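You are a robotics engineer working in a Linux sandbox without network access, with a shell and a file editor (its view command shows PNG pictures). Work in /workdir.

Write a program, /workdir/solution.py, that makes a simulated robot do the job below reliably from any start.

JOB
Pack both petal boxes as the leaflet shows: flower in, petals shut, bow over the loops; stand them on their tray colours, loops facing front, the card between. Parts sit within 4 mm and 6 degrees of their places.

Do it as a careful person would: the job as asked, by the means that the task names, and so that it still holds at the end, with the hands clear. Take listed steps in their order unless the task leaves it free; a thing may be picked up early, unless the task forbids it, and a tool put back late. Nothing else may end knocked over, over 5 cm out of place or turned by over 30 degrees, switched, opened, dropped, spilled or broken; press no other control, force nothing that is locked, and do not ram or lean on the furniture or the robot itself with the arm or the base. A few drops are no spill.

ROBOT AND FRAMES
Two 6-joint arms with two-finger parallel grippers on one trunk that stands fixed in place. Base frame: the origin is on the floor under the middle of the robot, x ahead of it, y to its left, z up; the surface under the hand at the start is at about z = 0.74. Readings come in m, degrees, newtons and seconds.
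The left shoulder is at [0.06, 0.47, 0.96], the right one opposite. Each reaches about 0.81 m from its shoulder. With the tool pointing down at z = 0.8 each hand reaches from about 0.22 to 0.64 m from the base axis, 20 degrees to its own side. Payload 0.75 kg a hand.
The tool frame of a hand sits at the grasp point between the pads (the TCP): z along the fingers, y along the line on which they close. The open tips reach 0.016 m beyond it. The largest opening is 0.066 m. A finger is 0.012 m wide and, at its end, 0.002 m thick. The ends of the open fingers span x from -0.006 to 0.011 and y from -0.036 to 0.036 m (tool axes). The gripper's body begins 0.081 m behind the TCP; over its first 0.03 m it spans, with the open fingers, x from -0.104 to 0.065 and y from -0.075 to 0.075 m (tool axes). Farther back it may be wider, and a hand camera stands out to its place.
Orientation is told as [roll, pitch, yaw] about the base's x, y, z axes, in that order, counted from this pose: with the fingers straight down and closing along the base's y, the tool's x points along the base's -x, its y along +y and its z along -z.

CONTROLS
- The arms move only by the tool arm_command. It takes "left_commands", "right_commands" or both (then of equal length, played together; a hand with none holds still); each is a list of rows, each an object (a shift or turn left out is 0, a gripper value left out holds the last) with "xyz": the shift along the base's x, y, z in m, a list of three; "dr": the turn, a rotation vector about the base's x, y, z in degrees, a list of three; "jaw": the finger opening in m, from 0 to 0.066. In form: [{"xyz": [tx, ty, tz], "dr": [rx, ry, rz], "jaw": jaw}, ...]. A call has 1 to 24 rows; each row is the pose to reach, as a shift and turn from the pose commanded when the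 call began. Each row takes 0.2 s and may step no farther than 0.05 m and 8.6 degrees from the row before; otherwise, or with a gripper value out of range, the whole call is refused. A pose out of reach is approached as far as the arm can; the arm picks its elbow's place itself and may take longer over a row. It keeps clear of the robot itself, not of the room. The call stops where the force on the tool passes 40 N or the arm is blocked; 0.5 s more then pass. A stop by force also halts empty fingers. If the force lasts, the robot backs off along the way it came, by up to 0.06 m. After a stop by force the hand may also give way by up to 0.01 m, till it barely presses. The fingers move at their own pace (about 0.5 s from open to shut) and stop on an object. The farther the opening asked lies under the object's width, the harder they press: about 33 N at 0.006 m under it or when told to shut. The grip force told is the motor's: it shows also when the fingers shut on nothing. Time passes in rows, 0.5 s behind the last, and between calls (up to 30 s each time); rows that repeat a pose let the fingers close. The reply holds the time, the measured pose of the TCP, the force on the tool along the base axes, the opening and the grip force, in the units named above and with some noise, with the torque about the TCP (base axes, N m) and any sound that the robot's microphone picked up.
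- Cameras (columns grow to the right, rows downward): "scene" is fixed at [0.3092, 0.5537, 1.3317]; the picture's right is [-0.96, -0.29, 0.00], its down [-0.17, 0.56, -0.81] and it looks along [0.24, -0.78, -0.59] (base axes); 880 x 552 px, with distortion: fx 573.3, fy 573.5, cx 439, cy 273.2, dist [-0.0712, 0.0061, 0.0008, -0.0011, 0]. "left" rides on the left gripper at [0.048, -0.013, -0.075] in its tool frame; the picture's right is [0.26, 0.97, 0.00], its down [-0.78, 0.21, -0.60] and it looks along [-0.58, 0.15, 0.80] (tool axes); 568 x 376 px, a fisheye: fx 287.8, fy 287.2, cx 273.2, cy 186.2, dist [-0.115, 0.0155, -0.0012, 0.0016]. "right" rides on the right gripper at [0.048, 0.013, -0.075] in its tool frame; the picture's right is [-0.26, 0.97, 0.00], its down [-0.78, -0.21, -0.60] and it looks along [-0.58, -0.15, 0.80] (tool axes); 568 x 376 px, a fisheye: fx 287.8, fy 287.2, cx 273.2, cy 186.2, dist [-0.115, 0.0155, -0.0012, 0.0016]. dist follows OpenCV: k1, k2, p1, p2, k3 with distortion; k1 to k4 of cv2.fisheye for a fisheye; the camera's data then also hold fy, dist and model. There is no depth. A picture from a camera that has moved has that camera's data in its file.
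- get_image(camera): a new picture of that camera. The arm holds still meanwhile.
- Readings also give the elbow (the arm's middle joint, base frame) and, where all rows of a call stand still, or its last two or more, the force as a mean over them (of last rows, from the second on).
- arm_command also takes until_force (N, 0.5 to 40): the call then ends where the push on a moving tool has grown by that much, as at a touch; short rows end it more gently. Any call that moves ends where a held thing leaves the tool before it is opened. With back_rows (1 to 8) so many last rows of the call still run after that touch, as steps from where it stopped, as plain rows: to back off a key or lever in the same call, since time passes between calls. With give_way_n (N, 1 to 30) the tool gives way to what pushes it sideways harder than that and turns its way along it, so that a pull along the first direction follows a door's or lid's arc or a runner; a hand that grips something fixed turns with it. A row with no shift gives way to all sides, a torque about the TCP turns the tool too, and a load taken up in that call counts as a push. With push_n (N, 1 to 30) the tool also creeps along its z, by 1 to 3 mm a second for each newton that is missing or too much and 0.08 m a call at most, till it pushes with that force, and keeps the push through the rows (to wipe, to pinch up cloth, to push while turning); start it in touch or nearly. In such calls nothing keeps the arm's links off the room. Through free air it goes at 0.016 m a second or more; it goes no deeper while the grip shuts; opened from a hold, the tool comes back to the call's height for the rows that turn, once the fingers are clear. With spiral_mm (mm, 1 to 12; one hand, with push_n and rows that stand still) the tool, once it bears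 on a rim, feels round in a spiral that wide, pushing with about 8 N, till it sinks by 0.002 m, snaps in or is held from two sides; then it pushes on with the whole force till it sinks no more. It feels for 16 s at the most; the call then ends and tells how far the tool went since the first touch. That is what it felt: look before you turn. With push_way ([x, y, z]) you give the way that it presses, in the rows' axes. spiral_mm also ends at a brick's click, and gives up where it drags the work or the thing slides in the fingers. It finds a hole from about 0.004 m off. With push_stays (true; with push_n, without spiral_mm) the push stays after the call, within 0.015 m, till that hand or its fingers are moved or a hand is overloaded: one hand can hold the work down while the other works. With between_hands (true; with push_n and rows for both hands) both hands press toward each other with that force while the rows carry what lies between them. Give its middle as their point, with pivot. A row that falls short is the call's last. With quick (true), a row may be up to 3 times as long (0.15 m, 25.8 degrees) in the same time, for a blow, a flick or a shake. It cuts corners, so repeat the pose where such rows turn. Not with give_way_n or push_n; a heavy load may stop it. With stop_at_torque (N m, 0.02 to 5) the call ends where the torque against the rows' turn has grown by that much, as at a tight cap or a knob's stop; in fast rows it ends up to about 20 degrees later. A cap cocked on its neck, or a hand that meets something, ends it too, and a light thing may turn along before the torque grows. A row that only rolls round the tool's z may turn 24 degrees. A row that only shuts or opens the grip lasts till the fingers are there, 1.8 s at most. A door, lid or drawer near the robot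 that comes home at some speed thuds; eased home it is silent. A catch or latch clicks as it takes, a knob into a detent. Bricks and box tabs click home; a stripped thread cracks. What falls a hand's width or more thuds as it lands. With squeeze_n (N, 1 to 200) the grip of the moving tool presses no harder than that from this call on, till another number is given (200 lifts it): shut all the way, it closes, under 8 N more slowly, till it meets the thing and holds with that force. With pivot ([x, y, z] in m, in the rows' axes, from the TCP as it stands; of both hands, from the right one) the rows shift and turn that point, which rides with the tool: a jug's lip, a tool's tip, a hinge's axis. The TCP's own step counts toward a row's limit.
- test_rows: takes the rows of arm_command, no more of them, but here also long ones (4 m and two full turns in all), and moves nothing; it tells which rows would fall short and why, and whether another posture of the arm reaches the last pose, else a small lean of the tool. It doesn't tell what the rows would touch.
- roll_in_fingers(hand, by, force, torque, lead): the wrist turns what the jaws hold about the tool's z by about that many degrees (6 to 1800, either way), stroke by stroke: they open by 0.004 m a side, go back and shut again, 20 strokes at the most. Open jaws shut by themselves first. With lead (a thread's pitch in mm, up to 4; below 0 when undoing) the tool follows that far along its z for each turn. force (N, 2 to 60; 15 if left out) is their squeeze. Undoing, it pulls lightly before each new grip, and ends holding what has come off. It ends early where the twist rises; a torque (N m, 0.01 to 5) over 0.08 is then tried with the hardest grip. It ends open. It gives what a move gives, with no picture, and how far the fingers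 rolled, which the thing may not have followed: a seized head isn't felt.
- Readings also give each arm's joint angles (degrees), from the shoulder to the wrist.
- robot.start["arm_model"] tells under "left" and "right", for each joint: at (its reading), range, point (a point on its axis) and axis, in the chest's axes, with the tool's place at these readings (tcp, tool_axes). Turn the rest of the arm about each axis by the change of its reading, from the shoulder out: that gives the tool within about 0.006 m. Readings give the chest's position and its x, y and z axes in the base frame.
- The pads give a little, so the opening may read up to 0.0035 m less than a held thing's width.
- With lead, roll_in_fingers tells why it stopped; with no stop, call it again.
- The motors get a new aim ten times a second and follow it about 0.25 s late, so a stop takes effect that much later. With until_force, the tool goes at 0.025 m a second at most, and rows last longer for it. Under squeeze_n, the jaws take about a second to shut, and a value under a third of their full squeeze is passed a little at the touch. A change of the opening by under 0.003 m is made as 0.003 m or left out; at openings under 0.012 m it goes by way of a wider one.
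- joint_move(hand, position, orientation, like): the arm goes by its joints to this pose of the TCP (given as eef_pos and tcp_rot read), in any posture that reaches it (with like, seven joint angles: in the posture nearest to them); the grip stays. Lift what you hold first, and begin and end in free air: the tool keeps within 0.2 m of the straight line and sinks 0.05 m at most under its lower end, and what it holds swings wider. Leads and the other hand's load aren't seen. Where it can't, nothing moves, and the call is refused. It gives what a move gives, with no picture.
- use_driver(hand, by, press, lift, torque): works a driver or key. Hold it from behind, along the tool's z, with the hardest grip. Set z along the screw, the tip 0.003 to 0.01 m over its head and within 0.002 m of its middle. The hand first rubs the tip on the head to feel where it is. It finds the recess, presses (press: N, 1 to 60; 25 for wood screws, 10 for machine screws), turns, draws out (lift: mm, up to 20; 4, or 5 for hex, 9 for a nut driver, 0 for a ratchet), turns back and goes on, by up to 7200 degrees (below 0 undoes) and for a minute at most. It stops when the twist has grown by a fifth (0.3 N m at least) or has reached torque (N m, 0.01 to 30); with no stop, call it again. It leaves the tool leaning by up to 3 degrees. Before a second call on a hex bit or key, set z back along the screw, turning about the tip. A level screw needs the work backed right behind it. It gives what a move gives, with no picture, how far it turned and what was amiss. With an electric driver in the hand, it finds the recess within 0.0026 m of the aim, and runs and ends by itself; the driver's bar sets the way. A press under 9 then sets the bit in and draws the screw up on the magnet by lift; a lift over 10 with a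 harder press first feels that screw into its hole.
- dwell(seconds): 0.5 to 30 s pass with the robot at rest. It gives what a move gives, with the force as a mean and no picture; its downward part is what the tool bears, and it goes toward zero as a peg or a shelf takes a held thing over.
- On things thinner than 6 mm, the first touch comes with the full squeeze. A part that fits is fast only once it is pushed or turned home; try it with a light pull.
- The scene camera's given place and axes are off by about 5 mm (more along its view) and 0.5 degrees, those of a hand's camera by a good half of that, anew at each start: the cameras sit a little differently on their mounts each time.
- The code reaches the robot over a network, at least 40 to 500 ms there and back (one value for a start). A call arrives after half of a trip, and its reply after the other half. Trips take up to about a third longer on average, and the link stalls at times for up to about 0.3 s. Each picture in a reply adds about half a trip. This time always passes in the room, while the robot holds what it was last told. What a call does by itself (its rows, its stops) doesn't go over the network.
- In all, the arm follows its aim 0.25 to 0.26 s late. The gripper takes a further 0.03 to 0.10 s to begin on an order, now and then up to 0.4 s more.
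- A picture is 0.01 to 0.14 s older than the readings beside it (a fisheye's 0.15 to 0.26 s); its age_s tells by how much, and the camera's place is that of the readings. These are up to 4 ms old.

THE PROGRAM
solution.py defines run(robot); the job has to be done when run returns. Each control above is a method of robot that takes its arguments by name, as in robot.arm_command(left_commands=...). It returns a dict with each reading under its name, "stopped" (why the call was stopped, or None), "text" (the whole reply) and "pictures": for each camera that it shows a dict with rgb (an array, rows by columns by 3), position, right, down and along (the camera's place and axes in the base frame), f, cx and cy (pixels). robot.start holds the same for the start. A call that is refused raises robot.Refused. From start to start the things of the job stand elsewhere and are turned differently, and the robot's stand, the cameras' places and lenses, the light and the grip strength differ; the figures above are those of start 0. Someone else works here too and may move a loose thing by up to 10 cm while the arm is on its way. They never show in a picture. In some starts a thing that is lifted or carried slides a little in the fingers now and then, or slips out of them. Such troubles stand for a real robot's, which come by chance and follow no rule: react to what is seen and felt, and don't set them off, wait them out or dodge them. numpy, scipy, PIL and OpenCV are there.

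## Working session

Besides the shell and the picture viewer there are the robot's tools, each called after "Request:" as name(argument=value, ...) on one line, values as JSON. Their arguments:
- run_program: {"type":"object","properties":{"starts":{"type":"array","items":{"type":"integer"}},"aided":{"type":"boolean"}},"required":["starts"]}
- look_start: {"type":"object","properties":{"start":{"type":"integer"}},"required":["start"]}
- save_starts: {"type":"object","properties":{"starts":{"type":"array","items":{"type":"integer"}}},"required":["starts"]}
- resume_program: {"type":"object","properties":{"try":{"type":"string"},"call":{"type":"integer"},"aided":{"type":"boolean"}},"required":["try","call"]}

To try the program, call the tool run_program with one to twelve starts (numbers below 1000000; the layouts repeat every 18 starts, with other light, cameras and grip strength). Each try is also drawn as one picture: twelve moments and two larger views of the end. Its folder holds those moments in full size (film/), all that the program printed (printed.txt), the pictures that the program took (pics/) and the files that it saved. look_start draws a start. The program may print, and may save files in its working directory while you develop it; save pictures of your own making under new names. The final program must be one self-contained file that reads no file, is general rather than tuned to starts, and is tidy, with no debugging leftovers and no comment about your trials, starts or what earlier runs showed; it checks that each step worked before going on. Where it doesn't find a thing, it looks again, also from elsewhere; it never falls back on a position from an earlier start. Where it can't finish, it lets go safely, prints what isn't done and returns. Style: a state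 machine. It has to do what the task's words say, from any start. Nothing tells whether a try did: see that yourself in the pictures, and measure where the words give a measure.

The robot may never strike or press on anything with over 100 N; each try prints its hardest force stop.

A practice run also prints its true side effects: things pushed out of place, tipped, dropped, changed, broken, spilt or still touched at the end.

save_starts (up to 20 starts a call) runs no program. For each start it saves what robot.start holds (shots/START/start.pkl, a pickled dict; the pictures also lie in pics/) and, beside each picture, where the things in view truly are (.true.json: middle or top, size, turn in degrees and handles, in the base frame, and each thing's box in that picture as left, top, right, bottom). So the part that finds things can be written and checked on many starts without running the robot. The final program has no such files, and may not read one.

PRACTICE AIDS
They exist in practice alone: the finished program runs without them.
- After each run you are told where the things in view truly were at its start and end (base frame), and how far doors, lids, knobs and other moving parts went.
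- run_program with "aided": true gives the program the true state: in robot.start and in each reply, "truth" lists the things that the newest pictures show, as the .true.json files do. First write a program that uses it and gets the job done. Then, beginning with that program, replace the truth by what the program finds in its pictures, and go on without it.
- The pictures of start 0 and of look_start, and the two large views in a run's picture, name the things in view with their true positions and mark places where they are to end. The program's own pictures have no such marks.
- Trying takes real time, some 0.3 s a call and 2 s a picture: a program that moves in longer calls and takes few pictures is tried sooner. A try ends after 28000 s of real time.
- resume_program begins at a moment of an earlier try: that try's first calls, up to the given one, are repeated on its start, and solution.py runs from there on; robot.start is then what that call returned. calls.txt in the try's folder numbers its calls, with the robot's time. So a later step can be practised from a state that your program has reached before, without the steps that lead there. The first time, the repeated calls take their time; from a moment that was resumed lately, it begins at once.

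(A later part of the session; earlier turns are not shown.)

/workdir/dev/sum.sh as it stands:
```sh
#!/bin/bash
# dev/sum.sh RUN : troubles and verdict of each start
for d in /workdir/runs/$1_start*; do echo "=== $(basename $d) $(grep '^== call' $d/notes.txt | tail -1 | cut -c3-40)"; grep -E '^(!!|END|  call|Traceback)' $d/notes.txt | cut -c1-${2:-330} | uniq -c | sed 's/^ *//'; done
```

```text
truly, at the start (base frame, m): wooden favour tray middle [0.481, -0.052, 0.749], turned -82.0 degrees; green favour box middle [0.44, 0.149, 0.74], turned 31.0 degrees; yellow wax rose middle [0.611, 0.179, 0.755], turned 26.0 degrees; ribbon bow middle [0.244, 0.182, 0.746], turned -108.0 degrees; pink favour box middle [0.288, -0.013, 0.74], turned -28.0 degrees; purple wax peony middle [0.301, -0.204, 0.75], turned 71.0 degrees; ribbon bow middle [0.357, -0.4, 0.746], turned -147.0 degrees; greeting card middle [0.521, -0.344, 0.773], turned -87.0 degrees; green box front loop petal middle [0.392, 0.12, 0.757], turned to 72.1 degrees (shut 0.0, open 70.0); green box left petal middle [0.414, 0.192, 0.752], turned to 72.2 degrees (shut 0.0, open 70.0); green box right petal middle [0.467, 0.106, 0.752], turned to 72.2 degrees (shut 0.0, open 70.0); green box back loop petal middle [0.489, 0.179, 0.757], turned to 72.1 degrees (shut 0.0, open 70.0); pink box left petal middle [0.311, 0.032, 0.752], turned to 72.2 degrees (shut 0.0, open 70.0); card holder middle [0.521, -0.344, 0.75], turned -87.0 degrees; pink box back loop petal middle [0.338, -0.039, 0.757], turned to 72.1 degrees (shut 0.0, open 70.0); pink box front loop petal middle [0.237, 0.013, 0.757], turned to 72.1 degrees (shut 0.0, open 70.0)
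truly, at the end (base frame, m): wooden favour tray middle [0.336, -0.008, 0.749], turned -91.0 degrees; green favour box middle [0.338, 0.082, 0.746], turned -177.0 degrees; yellow wax rose middle [0.338, 0.082, 0.762], turned -60.0 degrees; ribbon bow middle [0.339, 0.082, 0.81], turned -177.0 degrees; pink favour box middle [0.335, -0.098, 0.746], turned 175.0 degrees; purple wax peony middle [0.336, -0.098, 0.757], turned 128.0 degrees; ribbon bow middle [0.336, -0.098, 0.81], turned -5.0 degrees; greeting card middle [0.336, -0.007, 0.771], turned -90.0 degrees; green wax tablet middle [0.359, 0.575, 0.785], turned -90.0 degrees; pink wax tablet middle [0.439, 0.575, 0.785], turned -90.0 degrees; tablet holder middle [0.399, 0.615, 0.75], turned -90.0 degrees; blue wax tablet middle [0.439, 0.655, 0.785], turned -90.0 degrees; card holder middle [0.517, -0.344, 0.75], turned -88.0 degrees; pink box left petal middle [0.333, -0.125, 0.772], turned to 5.7 degrees (shut 0.0, open 70.0); green box right petal middle [0.336, 0.109, 0.772], turned to 5.5 degrees (shut 0.0, open 70.0); pink box back loop petal middle [0.314, -0.096, 0.779], turned to -0.0 degrees (shut 0.0, open 70.0)
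truly, parts that move: green box front loop petal turns from 0 (shut) to 70 (open) degrees: 72.1 at the start, -0 to 72.1 on the way, -0 at the end; green box left petal turns from 0 (shut) to 70 (open) degrees: 72.2 at the start, -0 to 84 on the way, 4.3 at the end; green box right petal turns from 0 (shut) to 70 (open) degrees: 72.2 at the start, -0 to 73 on the way, 5.5 at the end; green box back loop petal turns from 0 (shut) to 70 (open) degrees: 72.1 at the start, -0 to 72.1 on the way, -0 at the end; pink box left petal turns from 0 (shut) to 70 (open) degrees: 72.2 at the start, -0 to 74.2 on the way, 5.7 at the end; pink box back loop petal turns from 0 (shut) to 70 (open) degrees: 72.1 at the start, -0 to 72.1 on the way, -0 at the end; pink box front loop petal turns from 0 (shut) to 70 (open) degrees: 72.1 at the start, -0 to 72.1 on the way, -0 at the end; pink box right petal turns from 0 (shut) to 70 (open) degrees: 72.2 at the start, -0 to 84 on the way, 4.1 at the end

start 195: the program ran to its end; ended at 729 s after 499 calls; force stops 0; side effects: none; picture: runs/068_start195/film.png
truly, at the start (base frame, m): wooden favour tray middle [0.594, -0.03, 0.749], turned -90.0 degrees; green favour box middle [0.326, -0.006, 0.74], turned -100.0 degrees; yellow wax rose middle [0.476, -0.049, 0.755], turned 175.0 degrees; ribbon bow middle [0.463, 0.188, 0.746], turned -11.0 degrees; pink favour box middle [0.463, -0.158, 0.74], turned -157.0 degrees; purple wax peony middle [0.443, -0.294, 0.75], turned -14.0 degrees; ribbon bow middle [0.352, -0.14, 0.746], turned -84.0 degrees; greeting card middle [0.584, -0.303, 0.773], turned -111.0 degrees; green box front loop petal middle [0.335, 0.05, 0.757], turned to 72.1 degrees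 (shut 0.0, open 70.0); pink box back loop petal middle [0.411, -0.18, 0.757], turned to 72.1 degrees (shut 0.0, open 70.0); green box right petal middle [0.276, 0.002, 0.752], turned to 72.2 degrees (shut 0.0, open 70.0); green box left petal middle [0.376, -0.015, 0.752], turned to 72.2 degrees (shut 0.0, open 70.0); pink box left petal middle [0.482, -0.205, 0.752], turned to 72.2 degrees (shut 0.0, open 70.0); green box back loop petal middle [0.316, -0.062, 0.757], turned to 72.1 degrees (shut 0.0, open 70.0); pink box right petal middle [0.444, -0.112, 0.752], turned to 72.2 degrees (shut 0.0, open 70.0); pink box front loop petal middle [0.515, -0.136, 0.757], turned to 72.1 degrees (shut 0.0, open 70.0)
truly, at the end (base frame, m): wooden favour tray middle [0.334, -0.003, 0.749], turned -92.0 degrees; green favour box middle [0.336, 0.087, 0.746], turned 2.0 degrees; yellow wax rose middle [0.335, 0.087, 0.762], turned 120.0 degrees; ribbon bow middle [0.335, 0.087, 0.81], turned -178.0 degrees; pink favour box middle [0.331, -0.093, 0.746], turned -6.0 degrees; ribbon bow middle [0.33, -0.093, 0.81], turned -6.0 degrees; greeting card middle [0.333, -0.002, 0.771], turned -91.0 degrees; green wax tablet middle [0.459, 0.575, 0.785], turned -90.0 degrees; yellow wax tablet middle [0.459, 0.655, 0.785], turned -90.0 degrees; tablet holder middle [0.499, 0.615, 0.75], turned -90.0 degrees; pink box right petal middle [0.328, -0.12, 0.772], turned to 5.4 degrees (shut 0.0, open 70.0); green box left petal middle [0.335, 0.113, 0.772], turned to 4.6 degrees (shut 0.0, open 70.0); pink box front loop petal middle [0.31, -0.091, 0.779], turned to -0.0 degrees (shut 0.0, open 70.0); card holder middle [0.584, -0.303, 0.75], turned -111.0 degrees; green box front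 loop petal middle [0.315, 0.086, 0.779], turned to -0.0 degrees (shut 0.0, open 70.0); pink box back loop petal middle [0.352, -0.095, 0.779], turned to -0.0 degrees (shut 0.0, open 70.0)
truly, parts that move: green box front loop petal turns from 0 (shut) to 70 (open) degrees: 72.1 at the start, -0 to 72.1 on the way, -0 at the end; pink box back loop petal turns from 0 (shut) to 70 (open) degrees: 72.1 at the start, -0 to 74.4 on the way, -0 at the end; green box right petal turns from 0 (shut) to 70 (open) degrees: 72.2 at the start, -0 to 84 on the way, 5.2 at the end; green box left petal turns from 0 (shut) to 70 (open) degrees: 72.2 at the start, -0 to 84 on the way, 4.6 at the end; pink box left petal turns from 0 (shut) to 70 (open) degrees: 72.2 at the start, -0 to 84 on the way, 4.4 at the end; green box back loop petal turns from 0 (shut) to 70 (open) degrees: 72.1 at the start, -0 to 72.1 on the way, -0 at the end; pink box right petal turns from 0 (shut) to 70 (open) degrees: 72.2 at the start, -0 to 73 on the way, 5.4 at the end; pink box front loop petal turns from 0 (shut) to 70 (open) degrees: 72.1 at the start, -0 to 72.1 on the way, -0 at the end

start 197: the program ran to its end; ended at 621 s after 422 calls; force stops 0; side effects: none; picture: runs/068_start197/film.png
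truly, at the start (base frame, m): wooden favour tray middle [0.494, -0.04, 0.749], turned -93.0 degrees; green favour box middle [0.397, 0.31, 0.74], turned -55.0 degrees; yellow wax rose middle [0.435, 0.189, 0.755], turned 39.0 degrees; ribbon bow middle [0.388, 0.012, 0.746], turned -163.0 degrees; pink favour box middle [0.36, -0.087, 0.74], turned 119.0 degrees; purple wax peony middle [0.344, -0.256, 0.75], turned -165.0 degrees; ribbon bow middle [0.363, -0.183, 0.746], turned -111.0 degrees; greeting card middle [0.49, -0.323, 0.773], turned -98.0 degrees; pink box front loop petal middle [0.387, -0.137, 0.757], turned to 72.1 degrees (shut 0.0, open 70.0); pink box left petal middle [0.316, -0.111, 0.752], turned to 72.2 degrees (shut 0.0, open 70.0); pink box right petal middle [0.404, -0.063, 0.752], turned to 72.2 degrees (shut 0.0, open 70.0); pink box back loop petal middle [0.333, -0.037, 0.757], turned to 72.1 degrees (shut 0.0, open 70.0); card holder middle [0.489, -0.323, 0.75], turned -98.0 degrees; green box back loop petal middle [0.43, 0.264, 0.757], turned to 72.1 degrees (shut 0.0, open 70.0); green box right petal middle [0.356, 0.281, 0.752], turned to 72.2 degrees (shut 0.0, open 70.0); favour box leaflet middle [0.68, -0.067, 0.873], turned -86.0 degrees
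truly, at the end (base frame, m): wooden favour tray middle [0.333, 0.0, 0.749], turned -90.0 degrees; green favour box middle [0.333, 0.09, 0.746], turned -176.0 degrees; yellow wax rose middle [0.334, 0.089, 0.762], turned -75.0 degrees; ribbon bow middle [0.334, 0.089, 0.81], turned 4.0 degrees; pink favour box middle [0.334, -0.09, 0.746], turned 176.0 degrees; purple wax peony middle [0.334, -0.089, 0.757], turned -49.0 degrees; ribbon bow middle [0.333, -0.09, 0.81], turned -4.0 degrees; greeting card middle [0.333, 0.0, 0.771], turned -89.0 degrees; green wax tablet middle [0.359, 0.575, 0.785], turned -90.0 degrees; pink wax tablet middle [0.439, 0.575, 0.785], turned -90.0 degrees; tablet holder middle [0.399, 0.615, 0.75], turned -90.0 degrees; blue wax tablet middle [0.439, 0.655, 0.785], turned -90.0 degrees; card holder middle [0.487, -0.324, 0.75], turned -98.0 degrees; pink box left petal middle [0.332, -0.117, 0.772], turned to 4.9 degrees (shut 0.0, open 70.0); green box right petal middle [0.331, 0.116, 0.772], turned to 5.4 degrees (shut 0.0, open 70.0); pink box back loop petal middle [0.312, -0.089, 0.779], turned to -0.0 degrees (shut 0.0, open 70.0)
truly, parts that move: pink box front loop petal turns from 0 (shut) to 70 (open) degrees: 72.1 at the start, -0 to 72.1 on the way, -0 at the end; pink box left petal turns from 0 (shut) to 70 (open) degrees: 72.2 at the start, -0 to 84 on the way, 4.9 at the end; pink box right petal turns from 0 (shut) to 70 (open) degrees: 72.2 at the start, -0 to 84 on the way, 4.8 at the end; pink box back loop petal turns from 0 (shut) to 70 (open) degrees: 72.1 at the start, -0 to 72.2 on the way, -0 at the end; green box back loop petal turns from 0 (shut) to 70 (open) degrees: 72.1 at the start, -0 to 72.1 on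 the way, -0 at the end; green box right petal turns from 0 (shut) to 70 (open) degrees: 72.2 at the start, -0 to 72.5 on the way, 5.4 at the end; green box front loop petal turns from 0 (shut) to 70 (open) degrees: 72.1 at the start, -0 to 72.1 on the way, -0 at the end; green box left petal turns from 0 (shut) to 70 (open) degrees: 72.2 at the start, -0 to 84 on the way, 5.1 at the end

start 185: the program ran to its end; ended at 707 s after 385 calls; force stops 0; side effects: none; picture: runs/068_start185/film.png
truly, at the start (base frame, m): wooden favour tray middle [0.487, -0.017, 0.749], turned -86.0 degrees; green favour box middle [0.302, 0.021, 0.74], turned -6.0 degrees; yellow wax rose middle [0.399, 0.183, 0.755], turned -36.0 degrees; ribbon bow middle [0.537, 0.184, 0.746], turned 5.0 degrees; pink favour box middle [0.362, -0.145, 0.74], turned -160.0 degrees; purple wax peony middle [0.271, -0.295, 0.75], turned 83.0 degrees; ribbon bow middle [0.37, -0.247, 0.746], turned 8.0 degrees; greeting card middle [0.479, -0.275, 0.773], turned -95.0 degrees; pink box back loop petal middle [0.309, -0.165, 0.757], turned to 72.1 degrees (shut 0.0, open 70.0); pink box left petal middle [0.38, -0.193, 0.752], turned to 72.2 degrees (shut 0.0, open 70.0); pink box front loop petal middle [0.416, -0.126, 0.757], turned to 72.1 degrees (shut 0.0, open 70.0); pink box right petal middle [0.345, -0.098, 0.752], turned to 72.2 degrees (shut 0.0, open 70.0); card holder middle [0.479, -0.275, 0.75], turned -95.0 degrees; green box left petal middle [0.307, 0.072, 0.752], turned to 72.2 degrees (shut 0.0, open 70.0); green box front loop petal middle [0.246, 0.027, 0.757], turned to 72.1 degrees (shut 0.0, open 70.0); green box back loop petal middle [0.359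, 0.016, 0.757], turned to 72.1 degrees (shut 0.0, open 70.0)
truly, at the end (base frame, m): wooden favour tray middle [0.325, 0.001, 0.749], turned -90.0 degrees; green favour box middle [0.325, 0.091, 0.746], turned -176.0 degrees; yellow wax rose middle [0.326, 0.09, 0.762], turned -151.0 degrees; ribbon bow middle [0.326, 0.091, 0.81], turned -176.0 degrees; pink favour box middle [0.325, -0.089, 0.746], turned -4.0 degrees; purple wax peony middle [0.325, -0.088, 0.757], turned -161.0 degrees; ribbon bow middle [0.326, -0.089, 0.81], turned 176.0 degrees; greeting card middle [0.325, 0.001, 0.771], turned -89.0 degrees; green wax tablet middle [0.359, 0.575, 0.785], turned -90.0 degrees; pink wax tablet middle [0.439, 0.575, 0.785], turned -90.0 degrees; tablet holder middle [0.399, 0.615, 0.75], turned -90.0 degrees; blue wax tablet middle [0.439, 0.655, 0.785], turned -90.0 degrees; card holder middle [0.478, -0.275, 0.75], turned -96.0 degrees; green box right petal middle [0.323, 0.117, 0.772], turned to 5.7 degrees (shut 0.0, open 70.0); pink box right petal middle [0.323, -0.116, 0.772], turned to 5.1 degrees (shut 0.0, open 70.0); green box back loop petal middle [0.304, 0.089, 0.779], turned to -0.0 degrees (shut 0.0, open 70.0)
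truly, parts that move: pink box back loop petal turns from 0 (shut) to 70 (open) degrees: 72.1 at the start, -0 to 72.1 on the way, -0 at the end; pink box left petal turns from 0 (shut) to 70 (open) degrees: 72.2 at the start, -0 to 84 on the way, 4.7 at the end; pink box front loop petal turns from 0 (shut) to 70 (open) degrees: 72.1 at the start, -0 to 72.1 on the way, -0 at the end; pink box right petal turns from 0 (shut) to 70 (open) degrees: 72.2 at the start, -0 to 84 on the way, 5.1 at the end; green box left petal turns from 0 (shut) to 70 (open) degrees: 72.2 at the start, -0 to 84 on the way, 4.1 at the end; green box front loop petal turns from 0 (shut) to 70 (open) degrees: 72.1 at the start, -0 to 72.1 on the way, -0 at the end; green box back loop petal turns from 0 (shut) to 70 (open) degrees: 72.1 at the start, -0 to 72.1 on the way, -0 at the end; green box right petal turns from 0 (shut) to 70 (open) degrees: 72.2 at the start, -0 to 73.2 on the way, 5.7 at the end

start 190: the program ran to its end; ended at 702 s after 411 calls; force stops 0; side effects: none; picture: runs/068_start190/film.png
truly, at the start (base frame, m): wooden favour tray middle [0.572, -0.06, 0.749], turned -103.0 degrees; green favour box middle [0.41, 0.061, 0.74], turned -173.0 degrees; yellow wax rose middle [0.477, 0.335, 0.755], turned -32.0 degrees; ribbon bow middle [0.602, 0.183, 0.746], turned -80.0 degrees; pink favour box middle [0.413, -0.065, 0.74], turned -145.0 degrees; purple wax peony middle [0.31, -0.331, 0.75], turned 143.0 degrees; ribbon bow middle [0.44, -0.406, 0.746], turned 143.0 degrees; greeting card middle [0.652, -0.321, 0.773], turned -62.0 degrees; pink box back loop petal middle [0.366, -0.098, 0.757], turned to 72.1 degrees (shut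 0.0, open 70.0); pink box left petal middle [0.442, -0.107, 0.752], turned to 72.2 degrees (shut 0.0, open 70.0); pink box right petal middle [0.384, -0.024, 0.752], turned to 72.2 degrees (shut 0.0, open 70.0); pink box front loop petal middle [0.46, -0.033, 0.757], turned to 72.1 degrees (shut 0.0, open 70.0); green box left petal middle [0.416, 0.011, 0.752], turned to 72.2 degrees (shut 0.0, open 70.0); green box back loop petal middle [0.354, 0.054, 0.757], turned to 72.1 degrees (shut 0.0, open 70.0); green box right petal middle [0.404, 0.111, 0.752], turned to 72.2 degrees (shut 0.0, open 70.0); green box front loop petal middle [0.466, 0.068, 0.757], turned to 72.1 degrees (shut 0.0, open 70.0)
truly, at the end (base frame, m): wooden favour tray middle [0.336, -0.003, 0.749], turned -91.0 degrees; green favour box middle [0.338, 0.087, 0.746], turned 3.0 degrees; ribbon bow middle [0.337, 0.087, 0.81], turned -177.0 degrees; pink favour box middle [0.335, -0.093, 0.746], turned -5.0 degrees; purple wax peony middle [0.334, -0.091, 0.757], turned -161.0 degrees; ribbon bow middle [0.334, -0.093, 0.81], turned -5.0 degrees; greeting card middle [0.336, -0.002, 0.771], turned -90.0 degrees; green wax tablet middle [0.409, 0.575, 0.785], turned -90.0 degrees; yellow wax tablet middle [0.409, 0.655, 0.785], turned -90.0 degrees; tablet holder middle [0.449, 0.615, 0.75], turned -90.0 degrees; pink box right petal middle [0.332, -0.119, 0.772], turned to 4.9 degrees (shut 0.0, open 70.0); green box left petal middle [0.336, 0.114, 0.772], turned to 5.5 degrees (shut 0.0, open 70.0); pink box front loop petal middle [0.313, -0.091, 0.779], turned to -0.0 degrees (shut 0.0, open 70.0); pink box back loop petal middle [0.356, -0.095, 0.779], turned to -0.0 degrees (shut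 0.0, open 70.0); green box front loop petal middle [0.316, 0.086, 0.779], turned to -0.0 degrees (shut 0.0, open 70.0); green box back loop petal middle [0.359, 0.088, 0.779], turned to -0.0 degrees (shut 0.0, open 70.0)
truly, parts that move: pink box back loop petal turns from 0 (shut) to 70 (open) degrees: 72.1 at the start, -0 to 72.1 on the way, -0 at the end; pink box left petal turns from 0 (shut) to 70 (open) degrees: 72.2 at the start, -0 to 84 on the way, 4.9 at the end; pink box right petal turns from 0 (shut) to 70 (open) degrees: 72.2 at the start, -0 to 72.7 on the way, 4.9 at the end; pink box front loop petal turns from 0 (shut) to 70 (open) degrees: 72.1 at the start, -0 to 72.1 on the way, -0 at the end; green box left petal turns from 0 (shut) to 70 (open) degrees: 72.2 at the start, -0 to 72.9 on the way, 5.5 at the end; green box back loop petal turns from 0 (shut) to 70 (open) degrees: 72.1 at the start, -0 to 72.1 on the way, -0 at the end; green box right petal turns from 0 (shut) to 70 (open) degrees: 72.2 at the start, -0 to 84 on the way, 4.4 at the end; green box front loop petal turns from 0 (shut) to 70 (open) degrees: 72.1 at the start, -0 to 72.1 on the way, -0 at the end

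start 184: the program ran to its end; ended at 673 s after 436 calls; force stops 0; side effects: none; picture: runs/068_start184/film.png
truly, at the start (base frame, m): wooden favour tray middle [0.52, -0.048, 0.749], turned -96.0 degrees; green favour box middle [0.335, 0.046, 0.74], turned -70.0 degrees; yellow wax rose middle [0.365, 0.196, 0.755], turned 17.0 degrees; ribbon bow middle [0.503, 0.259, 0.746], turned -86.0 degrees; pink favour box middle [0.408, -0.22, 0.74], turned -58.0 degrees; purple wax peony middle [0.326, -0.136, 0.75], turned 133.0 degrees; ribbon bow middle [0.411, -0.083, 0.746], turned -37.0 degrees; greeting card middle [0.541, -0.324, 0.773], turned -104.0 degrees; pink box front loop petal middle [0.378, -0.172, 0.757], turned to 72.1 degrees (shut 0.0, open 70.0); pink box right petal middle [0.366, -0.247, 0.752], turned to 72.2 degrees (shut 0.0, open 70.0); pink box left petal middle [0.451, -0.193, 0.752], turned to 72.2 degrees (shut 0.0, open 70.0); pink box back loop petal middle [0.439, -0.268, 0.757], turned to 72.1 degrees (shut 0.0, open 70.0); green box back loop petal middle [0.354, -0.008, 0.757], turned to 72.1 degrees (shut 0.0, open 70.0); card holder middle [0.541, -0.324, 0.75], turned -104.0 degrees; green box front loop petal middle [0.315, 0.099, 0.757], turned to 72.1 degrees (shut 0.0, open 70.0); green box right petal middle [0.287, 0.028, 0.752], turned to 72.2 degrees (shut 0.0, open 70.0)
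truly, at the end (base frame, m): wooden favour tray middle [0.33, 0.002, 0.749], turned -90.0 degrees; green favour box middle [0.33, 0.092, 0.746], turned -176.0 degrees; yellow wax rose middle [0.331, 0.091, 0.762], turned -40.0 degrees; ribbon bow middle [0.331, 0.092, 0.81], turned -176.0 degrees; pink favour box middle [0.33, -0.088, 0.746], turned 176.0 degrees; purple wax peony middle [0.331, -0.087, 0.757], turned -170.0 degrees; ribbon bow middle [0.331, -0.088, 0.81], turned 176.0 degrees; greeting card middle [0.33, 0.002, 0.771], turned -89.0 degrees; green wax tablet middle [0.409, 0.525, 0.785], turned -90.0 degrees; yellow wax tablet middle [0.409, 0.605, 0.785], turned -90.0 degrees; tablet holder middle [0.449, 0.565, 0.75], turned -90.0 degrees; card holder middle [0.54, -0.324, 0.75], turned -104.0 degrees; pink box left petal middle [0.328, -0.115, 0.772], turned to 5.2 degrees (shut 0.0, open 70.0); green box right petal middle [0.328, 0.118, 0.772], turned to 5.6 degrees (shut 0.0, open 70.0); pink box back loop petal middle [0.309, -0.087, 0.779], turned to -0.0 degrees (shut 0.0, open 70.0); green box back loop petal middle [0.309, 0.09, 0.779], turned to -0.0 degrees (shut 0.0, open 70.0)
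truly, parts that move: pink box front loop petal turns from 0 (shut) to 70 (open) degrees: 72.1 at the start, -0 to 72.4 on the way, -0 at the end; pink box right petal turns from 0 (shut) to 70 (open) degrees: 72.2 at the start, -0 to 84 on the way, 4.6 at the end; pink box left petal turns from 0 (shut) to 70 (open) degrees: 72.2 at the start, -0 to 75.8 on the way, 5.2 at the end; pink box back loop petal turns from 0 (shut) to 70 (open) degrees: 72.1 at the start, -0 to 72.2 on the way, -0 at the end; green box back loop petal turns from 0 (shut) to 70 (open) degrees: 72.1 at the start, -0 to 72.1 on the way, -0 at the end; green box front loop petal turns from 0 (shut) to 70 (open) degrees: 72.1 at the start, -0 to 72.1 on the way, -0 at the end; green box right petal turns from 0 (shut) to 70 (open) degrees: 72.2 at the start, -0 to 81.7 on the way, 5.6 at the end; green box left petal turns from 0 (shut) to 70 (open) degrees: 72.2 at the start, -0 to 84 on the way, 4.8 at the end

start 193: the program ran to its end; ended at 790 s after 447 calls; force stops 0; side effects: none; picture: runs/068_start193/film.png
truly, at the start (base frame, m): wooden favour tray middle [0.473, -0.048, 0.749], turned -81.0 degrees; green favour box middle [0.283, 0.049, 0.74], turned -90.0 degrees; yellow wax rose middle [0.554, 0.172, 0.755], turned 83.0 degrees; ribbon bow middle [0.311, 0.233, 0.746], turned 119.0 degrees; pink favour box middle [0.345, -0.138, 0.74], turned -7.0 degrees; purple wax peony middle [0.262, -0.308, 0.75], turned -2.0 degrees; ribbon bow middle [0.268, -0.214, 0.746], turned -7.0 degrees; greeting card middle [0.433, -0.258, 0.773], turned -92.0 degrees; green box front loop petal middle [0.283, 0.105, 0.757], turned to 72.1 degrees (shut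 0.0, open 70.0); pink box right petal middle [0.339, -0.188, 0.752], turned to 72.0 degrees (shut 0.0, open 70.0); green box left petal middle [0.333, 0.049, 0.752], turned to 72.2 degrees (shut 0.0, open 70.0); green box back loop petal middle [0.283, -0.008, 0.757], turned to 72.1 degrees (shut 0.0, open 70.0); green box right petal middle [0.233, 0.049, 0.752], turned to 72.2 degrees (shut 0.0, open 70.0); pink box back loop petal middle [0.401, -0.145, 0.757], turned to 72.0 degrees (shut 0.0, open 70.0); pink box front loop petal middle [0.289, -0.132, 0.757], turned to 72.0 degrees (shut 0.0, open 70.0); card holder middle [0.433, -0.258, 0.75], turned -92.0 degrees
truly, at the end (base frame, m): wooden favour tray middle [0.334, -0.009, 0.749], turned -89.0 degrees; green favour box middle [0.333, 0.08, 0.746], turned -175.0 degrees; yellow wax rose middle [0.333, 0.08, 0.762], turned 29.0 degrees; ribbon bow middle [0.332, 0.08, 0.81], turned 5.0 degrees; pink favour box middle [0.335, -0.099, 0.746], turned 177.0 degrees; purple wax peony middle [0.335, -0.099, 0.757], turned 109.0 degrees; ribbon bow middle [0.334, -0.099, 0.81], turned 177.0 degrees; greeting card middle [0.334, -0.009, 0.771], turned -88.0 degrees; green wax tablet middle [0.359, 0.575, 0.785], turned -90.0 degrees; tablet holder middle [0.399, 0.615, 0.75], turned -90.0 degrees; blue wax tablet middle [0.439, 0.655, 0.785], turned -90.0 degrees; card holder middle [0.433, -0.258, 0.75], turned -92.0 degrees; pink box left petal middle [0.333, -0.126, 0.772], turned to 5.7 degrees (shut 0.0, open 70.0); green box right petal middle [0.331, 0.107, 0.772], turned to 5.1 degrees (shut 0.0, open 70.0); pink box back loop petal middle [0.314, -0.098, 0.779], turned to -0.0 degrees (shut 0.0,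 open 70.0); pink box front loop petal middle [0.356, -0.101, 0.779], turned to -0.0 degrees (shut 0.0, open 70.0)
truly, parts that move: green box front loop petal turns from 0 (shut) to 70 (open) degrees: 72.1 at the start, -0 to 72.1 on the way, -0 at the end; pink box right petal turns from 0 (shut) to 70 (open) degrees: 72 at the start, -0 to 84 on the way, 4.1 at the end; green box left petal turns from 0 (shut) to 70 (open) degrees: 72.2 at the start, -0 to 84 on the way, 4.7 at the end; green box back loop petal turns from 0 (shut) to 70 (open) degrees: 72.1 at the start, -0 to 72.1 on the way, -0 at the end; green box right petal turns from 0 (shut) to 70 (open) degrees: 72.2 at the start, -0 to 72.5 on the way, 5.1 at the end; pink box back loop petal turns from 0 (shut) to 70 (open) degrees: 72 at the start, -0 to 72 on the way, -0 at the end; pink box front loop petal turns from 0 (shut) to 70 (open) degrees: 72 at the start, -0 to 72 on the way, -0 at the end; pink box left petal turns from 0 (shut) to 70 (open) degrees: 72 at the start, -0 to 73.2 on the way, 5.7 at the end
BOW: the grip on the second bow is 0 mm wide

start 191: the program ran to its end; ended at 876 s after 510 calls; force stops 0; side effects: none; picture: runs/068_start191/film.png
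truly, at the start (base frame, m): wooden favour tray middle [0.504, 0.009, 0.749], turned 76.0 degrees; green favour box middle [0.311, 0.022, 0.74], turned -178.0 degrees; yellow wax rose middle [0.442, 0.359, 0.755], turned 98.0 degrees; ribbon bow middle [0.307, 0.285, 0.746], turned 158.0 degrees; pink favour box middle [0.377, -0.188, 0.74], turned -109.0 degrees; purple wax peony middle [0.497, -0.184, 0.75], turned 145.0 degrees; ribbon bow middle [0.385, -0.343, 0.746], turned -123.0 degrees; greeting card middle [0.518, -0.306, 0.773], turned -90.0 degrees; green box front loop petal middle [0.368, 0.024, 0.757], turned to 72.1 degrees (shut 0.0, open 70.0); green box right petal middle [0.309, 0.072, 0.752], turned to 72.2 degrees (shut 0.0, open 70.0); pink box back loop petal middle [0.358, -0.242, 0.757], turned to 72.1 degrees (shut 0.0, open 70.0); pink box front loop petal middle [0.395, -0.135, 0.757], turned to 72.1 degrees (shut 0.0, open 70.0); pink box right petal middle [0.329, -0.172, 0.752], turned to 72.2 degrees (shut 0.0, open 70.0); pink box left petal middle [0.424, -0.205, 0.752], turned to 72.2 degrees (shut 0.0, open 70.0); green box back loop petal middle [0.254, 0.02, 0.757], turned to 72.1 degrees (shut 0.0, open 70.0); green box left petal middle [0.313, -0.028, 0.752], turned to 72.2 degrees (shut 0.0, open 70.0)
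truly, at the end (base frame, m): wooden favour tray middle [0.34, -0.003, 0.749], turned 91.0 degrees; green favour box middle [0.342, -0.093, 0.746], turned -3.0 degrees; yellow wax rose middle [0.341, -0.092, 0.762], turned -179.0 degrees; ribbon bow middle [0.339, 0.087, 0.81], turned 5.0 degrees; pink favour box middle [0.339, 0.087, 0.746], turned 5.0 degrees; ribbon bow middle [0.343, -0.093, 0.81], turned -3.0 degrees; greeting card middle [0.34, -0.003, 0.771], turned -88.0 degrees; green wax tablet middle [0.359, 0.575, 0.785], turned -90.0 degrees; brass finial middle [0.239, 0.58, 0.755], turned -90.0 degrees; pink wax tablet middle [0.439, 0.575, 0.785], turned -90.0 degrees; yellow wax tablet middle [0.359, 0.655, 0.785], turned -90.0 degrees; tablet holder middle [0.399, 0.615, 0.75], turned -90.0 degrees; blue wax tablet middle [0.439, 0.655, 0.785], turned -90.0 degrees; card holder middle [0.518, -0.306, 0.75], turned -91.0 degrees; green box right petal middle [0.34, -0.12, 0.772], turned to 4.8 degrees (shut 0.0, open 70.0); pink box left petal middle [0.337, 0.113, 0.772], turned to 5.2 degrees (shut 0.0, open 70.0)
truly, parts that move: green box front loop petal turns from 0 (shut) to 70 (open) degrees: 72.1 at the start, -0 to 72.1 on the way, -0 at the end; green box right petal turns from 0 (shut) to 70 (open) degrees: 72.2 at the start, -0 to 72.9 on the way, 4.8 at the end; pink box back loop petal turns from 0 (shut) to 70 (open) degrees: 72.1 at the start, -0 to 72.1 on the way, -0 at the end; pink box front loop petal turns from 0 (shut) to 70 (open) degrees: 72.1 at the start, -0 to 72.1 on the way, -0 at the end; pink box right petal turns from 0 (shut) to 70 (open) degrees: 72.2 at the start, -0 to 84 on the way, 4.8 at the end; pink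 box left petal turns from 0 (shut) to 70 (open) degrees: 72.2 at the start, -0 to 84 on the way, 5.2 at the end; green box back loop petal turns from 0 (shut) to 70 (open) degrees: 72.1 at the start, -0 to 72.1 on the way, -0 at the end; green box left petal turns from 0 (shut) to 70 (open) degrees: 72.2 at the start, -0 to 84 on the way, 5 at the end

start 188: the program ran to its end; ended at 866 s after 497 calls; force stops 0; side effects: none; picture: runs/068_start188/film.png
truly, at the start (base frame, m): wooden favour tray middle [0.557, -0.061, 0.749], turned -94.0 degrees; green favour box middle [0.348, -0.223, 0.74], turned -24.0 degrees; yellow wax rose middle [0.252, 0.259, 0.755], turned 107.0 degrees; ribbon bow middle [0.402, 0.106, 0.746], turned -96.0 degrees; pink favour box middle [0.381, -0.369, 0.74], turned 23.0 degrees; purple wax peony middle [0.434, -0.157, 0.75], turned 55.0 degrees; ribbon bow middle [0.367, -0.046, 0.746], turned -70.0 degrees; greeting card middle [0.52, -0.277, 0.773], turned -76.0 degrees; green box front loop petal middle [0.296, -0.2, 0.757], turned to 72.1 degrees (shut 0.0, open 70.0); green box left petal middle [0.368, -0.177, 0.752], turned to 72.2 degrees (shut 0.0, open 70.0); green box back loop petal middle [0.4, -0.245, 0.757], turned to 72.1 degrees (shut 0.0, open 70.0); green box right petal middle [0.328, -0.269, 0.752], turned to 72.2 degrees (shut 0.0, open 70.0); pink box left petal middle [0.361, -0.323, 0.752], turned to 72.2 degrees (shut 0.0, open 70.0); pink box back loop petal middle [0.433, -0.347, 0.757], turned to 72.1 degrees (shut 0.0, open 70.0); pink box front loop petal middle [0.329, -0.392, 0.757], turned to 72.1 degrees (shut 0.0, open 70.0); card holder middle [0.52, -0.277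, 0.75], turned -76.0 degrees
truly, at the end (base frame, m): wooden favour tray middle [0.331, -0.003, 0.749], turned -90.0 degrees; green favour box middle [0.332, 0.087, 0.746], turned -176.0 degrees; yellow wax rose middle [0.331, 0.087, 0.762], turned 51.0 degrees; ribbon bow middle [0.331, 0.087, 0.81], turned -176.0 degrees; pink favour box middle [0.331, -0.093, 0.746], turned 176.0 degrees; purple wax peony middle [0.329, -0.092, 0.757], turned 140.0 degrees; ribbon bow middle [0.33, -0.093, 0.81], turned -4.0 degrees; greeting card middle [0.331, -0.002, 0.771], turned -89.0 degrees; brass finial middle [0.289, 0.53, 0.755], turned -90.0 degrees; green wax tablet middle [0.409, 0.525, 0.785], turned -90.0 degrees; yellow wax tablet middle [0.409, 0.605, 0.785], turned -90.0 degrees; pink wax tablet middle [0.489, 0.525, 0.785], turned -90.0 degrees; tablet holder middle [0.449, 0.565, 0.75], turned -90.0 degrees; blue wax tablet middle [0.489, 0.605, 0.785], turned -90.0 degrees; card holder middle [0.518, -0.278, 0.75], turned -77.0 degrees; pink box left petal middle [0.329, -0.12, 0.772], turned to 5.4 degrees (shut 0.0, open 70.0)
truly, parts that move: green box front loop petal turns from 0 (shut) to 70 (open) degrees: 72.1 at the start, -0 to 72.7 on the way, -0 at the end; green box left petal turns from 0 (shut) to 70 (open) degrees: 72.2 at the start, -0 to 84 on the way, 5.2 at the end; green box back loop petal turns from 0 (shut) to 70 (open) degrees: 72.1 at the start, -0 to 72.7 on the way, -0 at the end; green box right petal turns from 0 (shut) to 70 (open) degrees: 72.2 at the start, -0 to 84 on the way, 4.7 at the end; pink box left petal turns from 0 (shut) to 70 (open) degrees: 72.2 at the start, -0 to 75.5 on the way, 5.4 at the end; pink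 box back loop petal turns from 0 (shut) to 70 (open) degrees: 72.1 at the start, -0 to 72.1 on the way, -0 at the end; pink box front loop petal turns from 0 (shut) to 70 (open) degrees: 72.1 at the start, -0 to 72.1 on the way, -0 at the end; pink box right petal turns from 0 (shut) to 70 (open) degrees: 72.2 at the start, -0 to 84 on the way, 5.1 at the end
CLEAR: the grip on the first bow is 0 mm wide
```

```bash
cd /workdir && dev/sum.sh 068 | cut -c1-330 | tail -60; cat mk.sh; wc src/*.py
```

```text
=== 068_start183  call 435 t 820 real 1137 FINISH  -> E
1 !! CLEAR: the grip on the second bow is 0 mm wide
1 END tray [0.332, 0.0] -89 | g [0, 1] z6 yaw 4 tilt 0 [-0.0, 4.3, -0.0, 5.5] fl [2, 1] z16 t0 bow [0, -1] z64 y-1 t4 | p [0, 0] z6 yaw -4 tilt 0 [-0.0, 5.2, -0.0, 5.0] fl [1, 0] z11 t0 bow [0, 1] z64 y0 t4 | card [-1, 0] z31 y1 t0
=== 068_start184  call 435 t 673 real 993 FINISH  -> EN
1 END tray [0.33, 0.002] -90 | g [0, 0] z6 yaw 4 tilt 0 [-0.0, 4.8, -0.0, 5.6] fl [1, 1] z16 t0 bow [0, 1] z64 y0 t4 | p [0, 0] z6 yaw -4 tilt 0 [-0.0, 5.2, -0.0, 4.6] fl [-1, 1] z11 t0 bow [0, 1] z64 y0 t4 | card [0, 0] z31 y1 t0
=== 068_start185  call 384 t 707 real 1071 FINISH  -> E
1 END tray [0.325, 0.001] -90 | g [0, 0] z6 yaw 4 tilt 0 [-0.0, 4.1, -0.0, 5.7] fl [1, 1] z16 t0 bow [0, 1] z64 y0 t4 | p [0, 0] z6 yaw -4 tilt 0 [-0.0, 4.7, -0.0, 5.1] fl [-1, 0] z11 t0 bow [0, 1] z64 y0 t4 | card [0, 0] z31 y1 t0
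=== 068_start186  call 434 t 648 real 981 FINISH  -> EN
1 END tray [0.338, 0.005] -89 | g [0, 1] z6 yaw 4 tilt 0 [-0.0, 4.9, -0.0, 4.8] fl [1, -1] z16 t0 bow [0, 1] z64 y0 t3 | p [0, -1] z6 yaw -4 tilt 0 [-0.0, 4.7, -0.0, 5.1] fl [0, 1] z11 t0 bow [0, -1] z64 y0 t3 | card [0, 0] z31 y1 t0
=== 068_start188  call 496 t 865 real 1235 FINISH  -> E
1 !! CLEAR: the grip on the first bow is 0 mm wide
1 END tray [0.331, -0.003] -90 | g [0, 1] z6 yaw 4 tilt 0 [-0.0, 5.2, -0.0, 4.7] fl [0, -1] z16 t0 bow [0, -1] z64 y0 t4 | p [0, 0] z6 yaw -4 tilt 0 [-0.0, 5.4, -0.0, 5.1] fl [-1, -2] z11 t0 bow [0, -1] z64 y0 t4 | card [-1, 0] z31 y1 t0
=== 068_start189  call 517 t 827 real 1182 FINISH  -> E
1   call 113 stopped stopped in row 5 (left hand): the held thing left the tool; the commanded pose is now the measured one {'stopped in row 5 (left hand)': 'the held thing left the tool; the commanded pose is now the measured one'}
1 !! FLOWER: a move was stopped: stopped in row 5 (left hand): the held thing left the tool; the commanded pose is now the measured one
1 END tray [0.333, -0.006] -91 | g [0, -1] z6 yaw 4 tilt 0 [-0.0, 5.3, -0.0, 4.4] fl [-1, 1] z16 t0 bow [0, 2] z64 y0 t3 | p [0, 1] z6 yaw -4 tilt 0 [-0.0, 4.4, -0.0, 5.3] fl [-1, -1] z11 t0 bow [0, -1] z64 y0 t4 | card [-1, 0] z31 y1 t0
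=== 068_start190  call 410 t 702 real 1074 FINISH  -> E
1 END tray [0.336, -0.003] -91 | g [0, 0] z6 yaw 4 tilt 0 [-0.0, 5.5, -0.0, 4.4] fl [1, -1] z16 t0 bow [0, -1] z64 y0 t4 | p [0, 1] z6 yaw -4 tilt 0 [-0.0, 4.9, -0.0, 4.9] fl [-2, -1] z11 t0 bow [0, -1] z64 y0 t4 | card [-1, 0] z31 y1 t0
=== 068_start191  call 509 t 875 real 1228 FINISH  -> E
1 END tray [0.34, -0.003] 91 | g [0, 0] z6 yaw -4 tilt 0 [-0.0, 5.0, -0.0, 4.8] fl [1, 1] z16 t0 bow [0, -1] z64 y0 t4 | p [0, -1] z6 yaw 4 tilt 0 [-0.0, 5.2, -0.0, 4.8] fl [-1, 0] z11 t0 bow [0, 0] z64 y0 t1 | card [0, 0] z31 y1 t0
=== 068_start193  call 446 t 789 real 1166 FINISH  -> E
1 !! BOW: the grip on the second bow is 0 mm wide
1 END tray [0.334, -0.009] -89 | g [1, 1] z6 yaw 4 tilt 0 [-0.0, 4.7, -0.0, 5.1] fl [0, 0] z16 t0 bow [0, -1] z64 y0 t4 | p [0, -1] z6 yaw -4 tilt 0 [-0.0, 5.7, -0.0, 4.1] fl [0, 0] z11 t0 bow [0, -1] z64 y0 t4 | card [0, 0] z31 y1 t0
=== 068_start194  call 458 t 666 real 1009 FINISH  -> E
1 END tray [0.336, -0.008] -91 | g [0, 0] z6 yaw 4 tilt 0 [-0.0, 4.3, -0.0, 5.5] fl [0, 0] z16 t0 bow [0, 1] z64 y0 t4 | p [0, 1] z6 yaw -4 tilt 0 [-0.0, 5.7, -0.0, 4.1] fl [0, 1] z11 t0 bow [0, 1] z64 y0 t4 | card [-1, 0] z31 y1 t0
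=== 068_start195  call 498 t 729 real 1091 FINISH  -> E
1 END tray [0.334, -0.003] -92 | g [0, -1] z6 yaw 4 tilt 0 [-0.0, 4.6, -0.0, 5.2] fl [0, -1] z16 t0 bow [0, -1] z64 y0 t4 | p [0, 0] z6 yaw -4 tilt 0 [-0.0, 4.4, -0.0, 5.4] fl [0, -1] z11 t0 bow [0, -1] z64 y0 t4 | card [-1, -1] z31 y1 t0
=== 068_start197  call 421 t 620 real 940 FINISH  -> EN
1 END tray [0.333, 0.0] -90 | g [0, 0] z6 yaw 4 tilt 0 [-0.0, 5.1, -0.0, 5.4] fl [1, 1] z16 t0 bow [1, 1] z64 y0 t4 | p [0, 1] z6 yaw -4 tilt 0 [-0.0, 4.9, -0.0, 4.8] fl [-1, 0] z11 t0 bow [0, -1] z64 y0 t4 | card [0, 0] z31 y1 t0
#!/bin/bash
# ./mk.sh dev/eN.py -> experiment ; ./mk.sh -> final
cd /workdir
if [ -n "$1" ]; then cat src/*.py dev/x.py "$@" > solution.py; else cat src/*.py > solution.py; fi
python3 -c "import ast;ast.parse(open('solution.py').read())"
   308   1611  12182 src/a_core.py
   741   5042  37764 src/b_vision.py
   374   2457  19215 src/c_moves.py
   721   4219  37396 src/d_job.py
    85    406   3830 src/e_run.py
  2229  13735 110387 total
```

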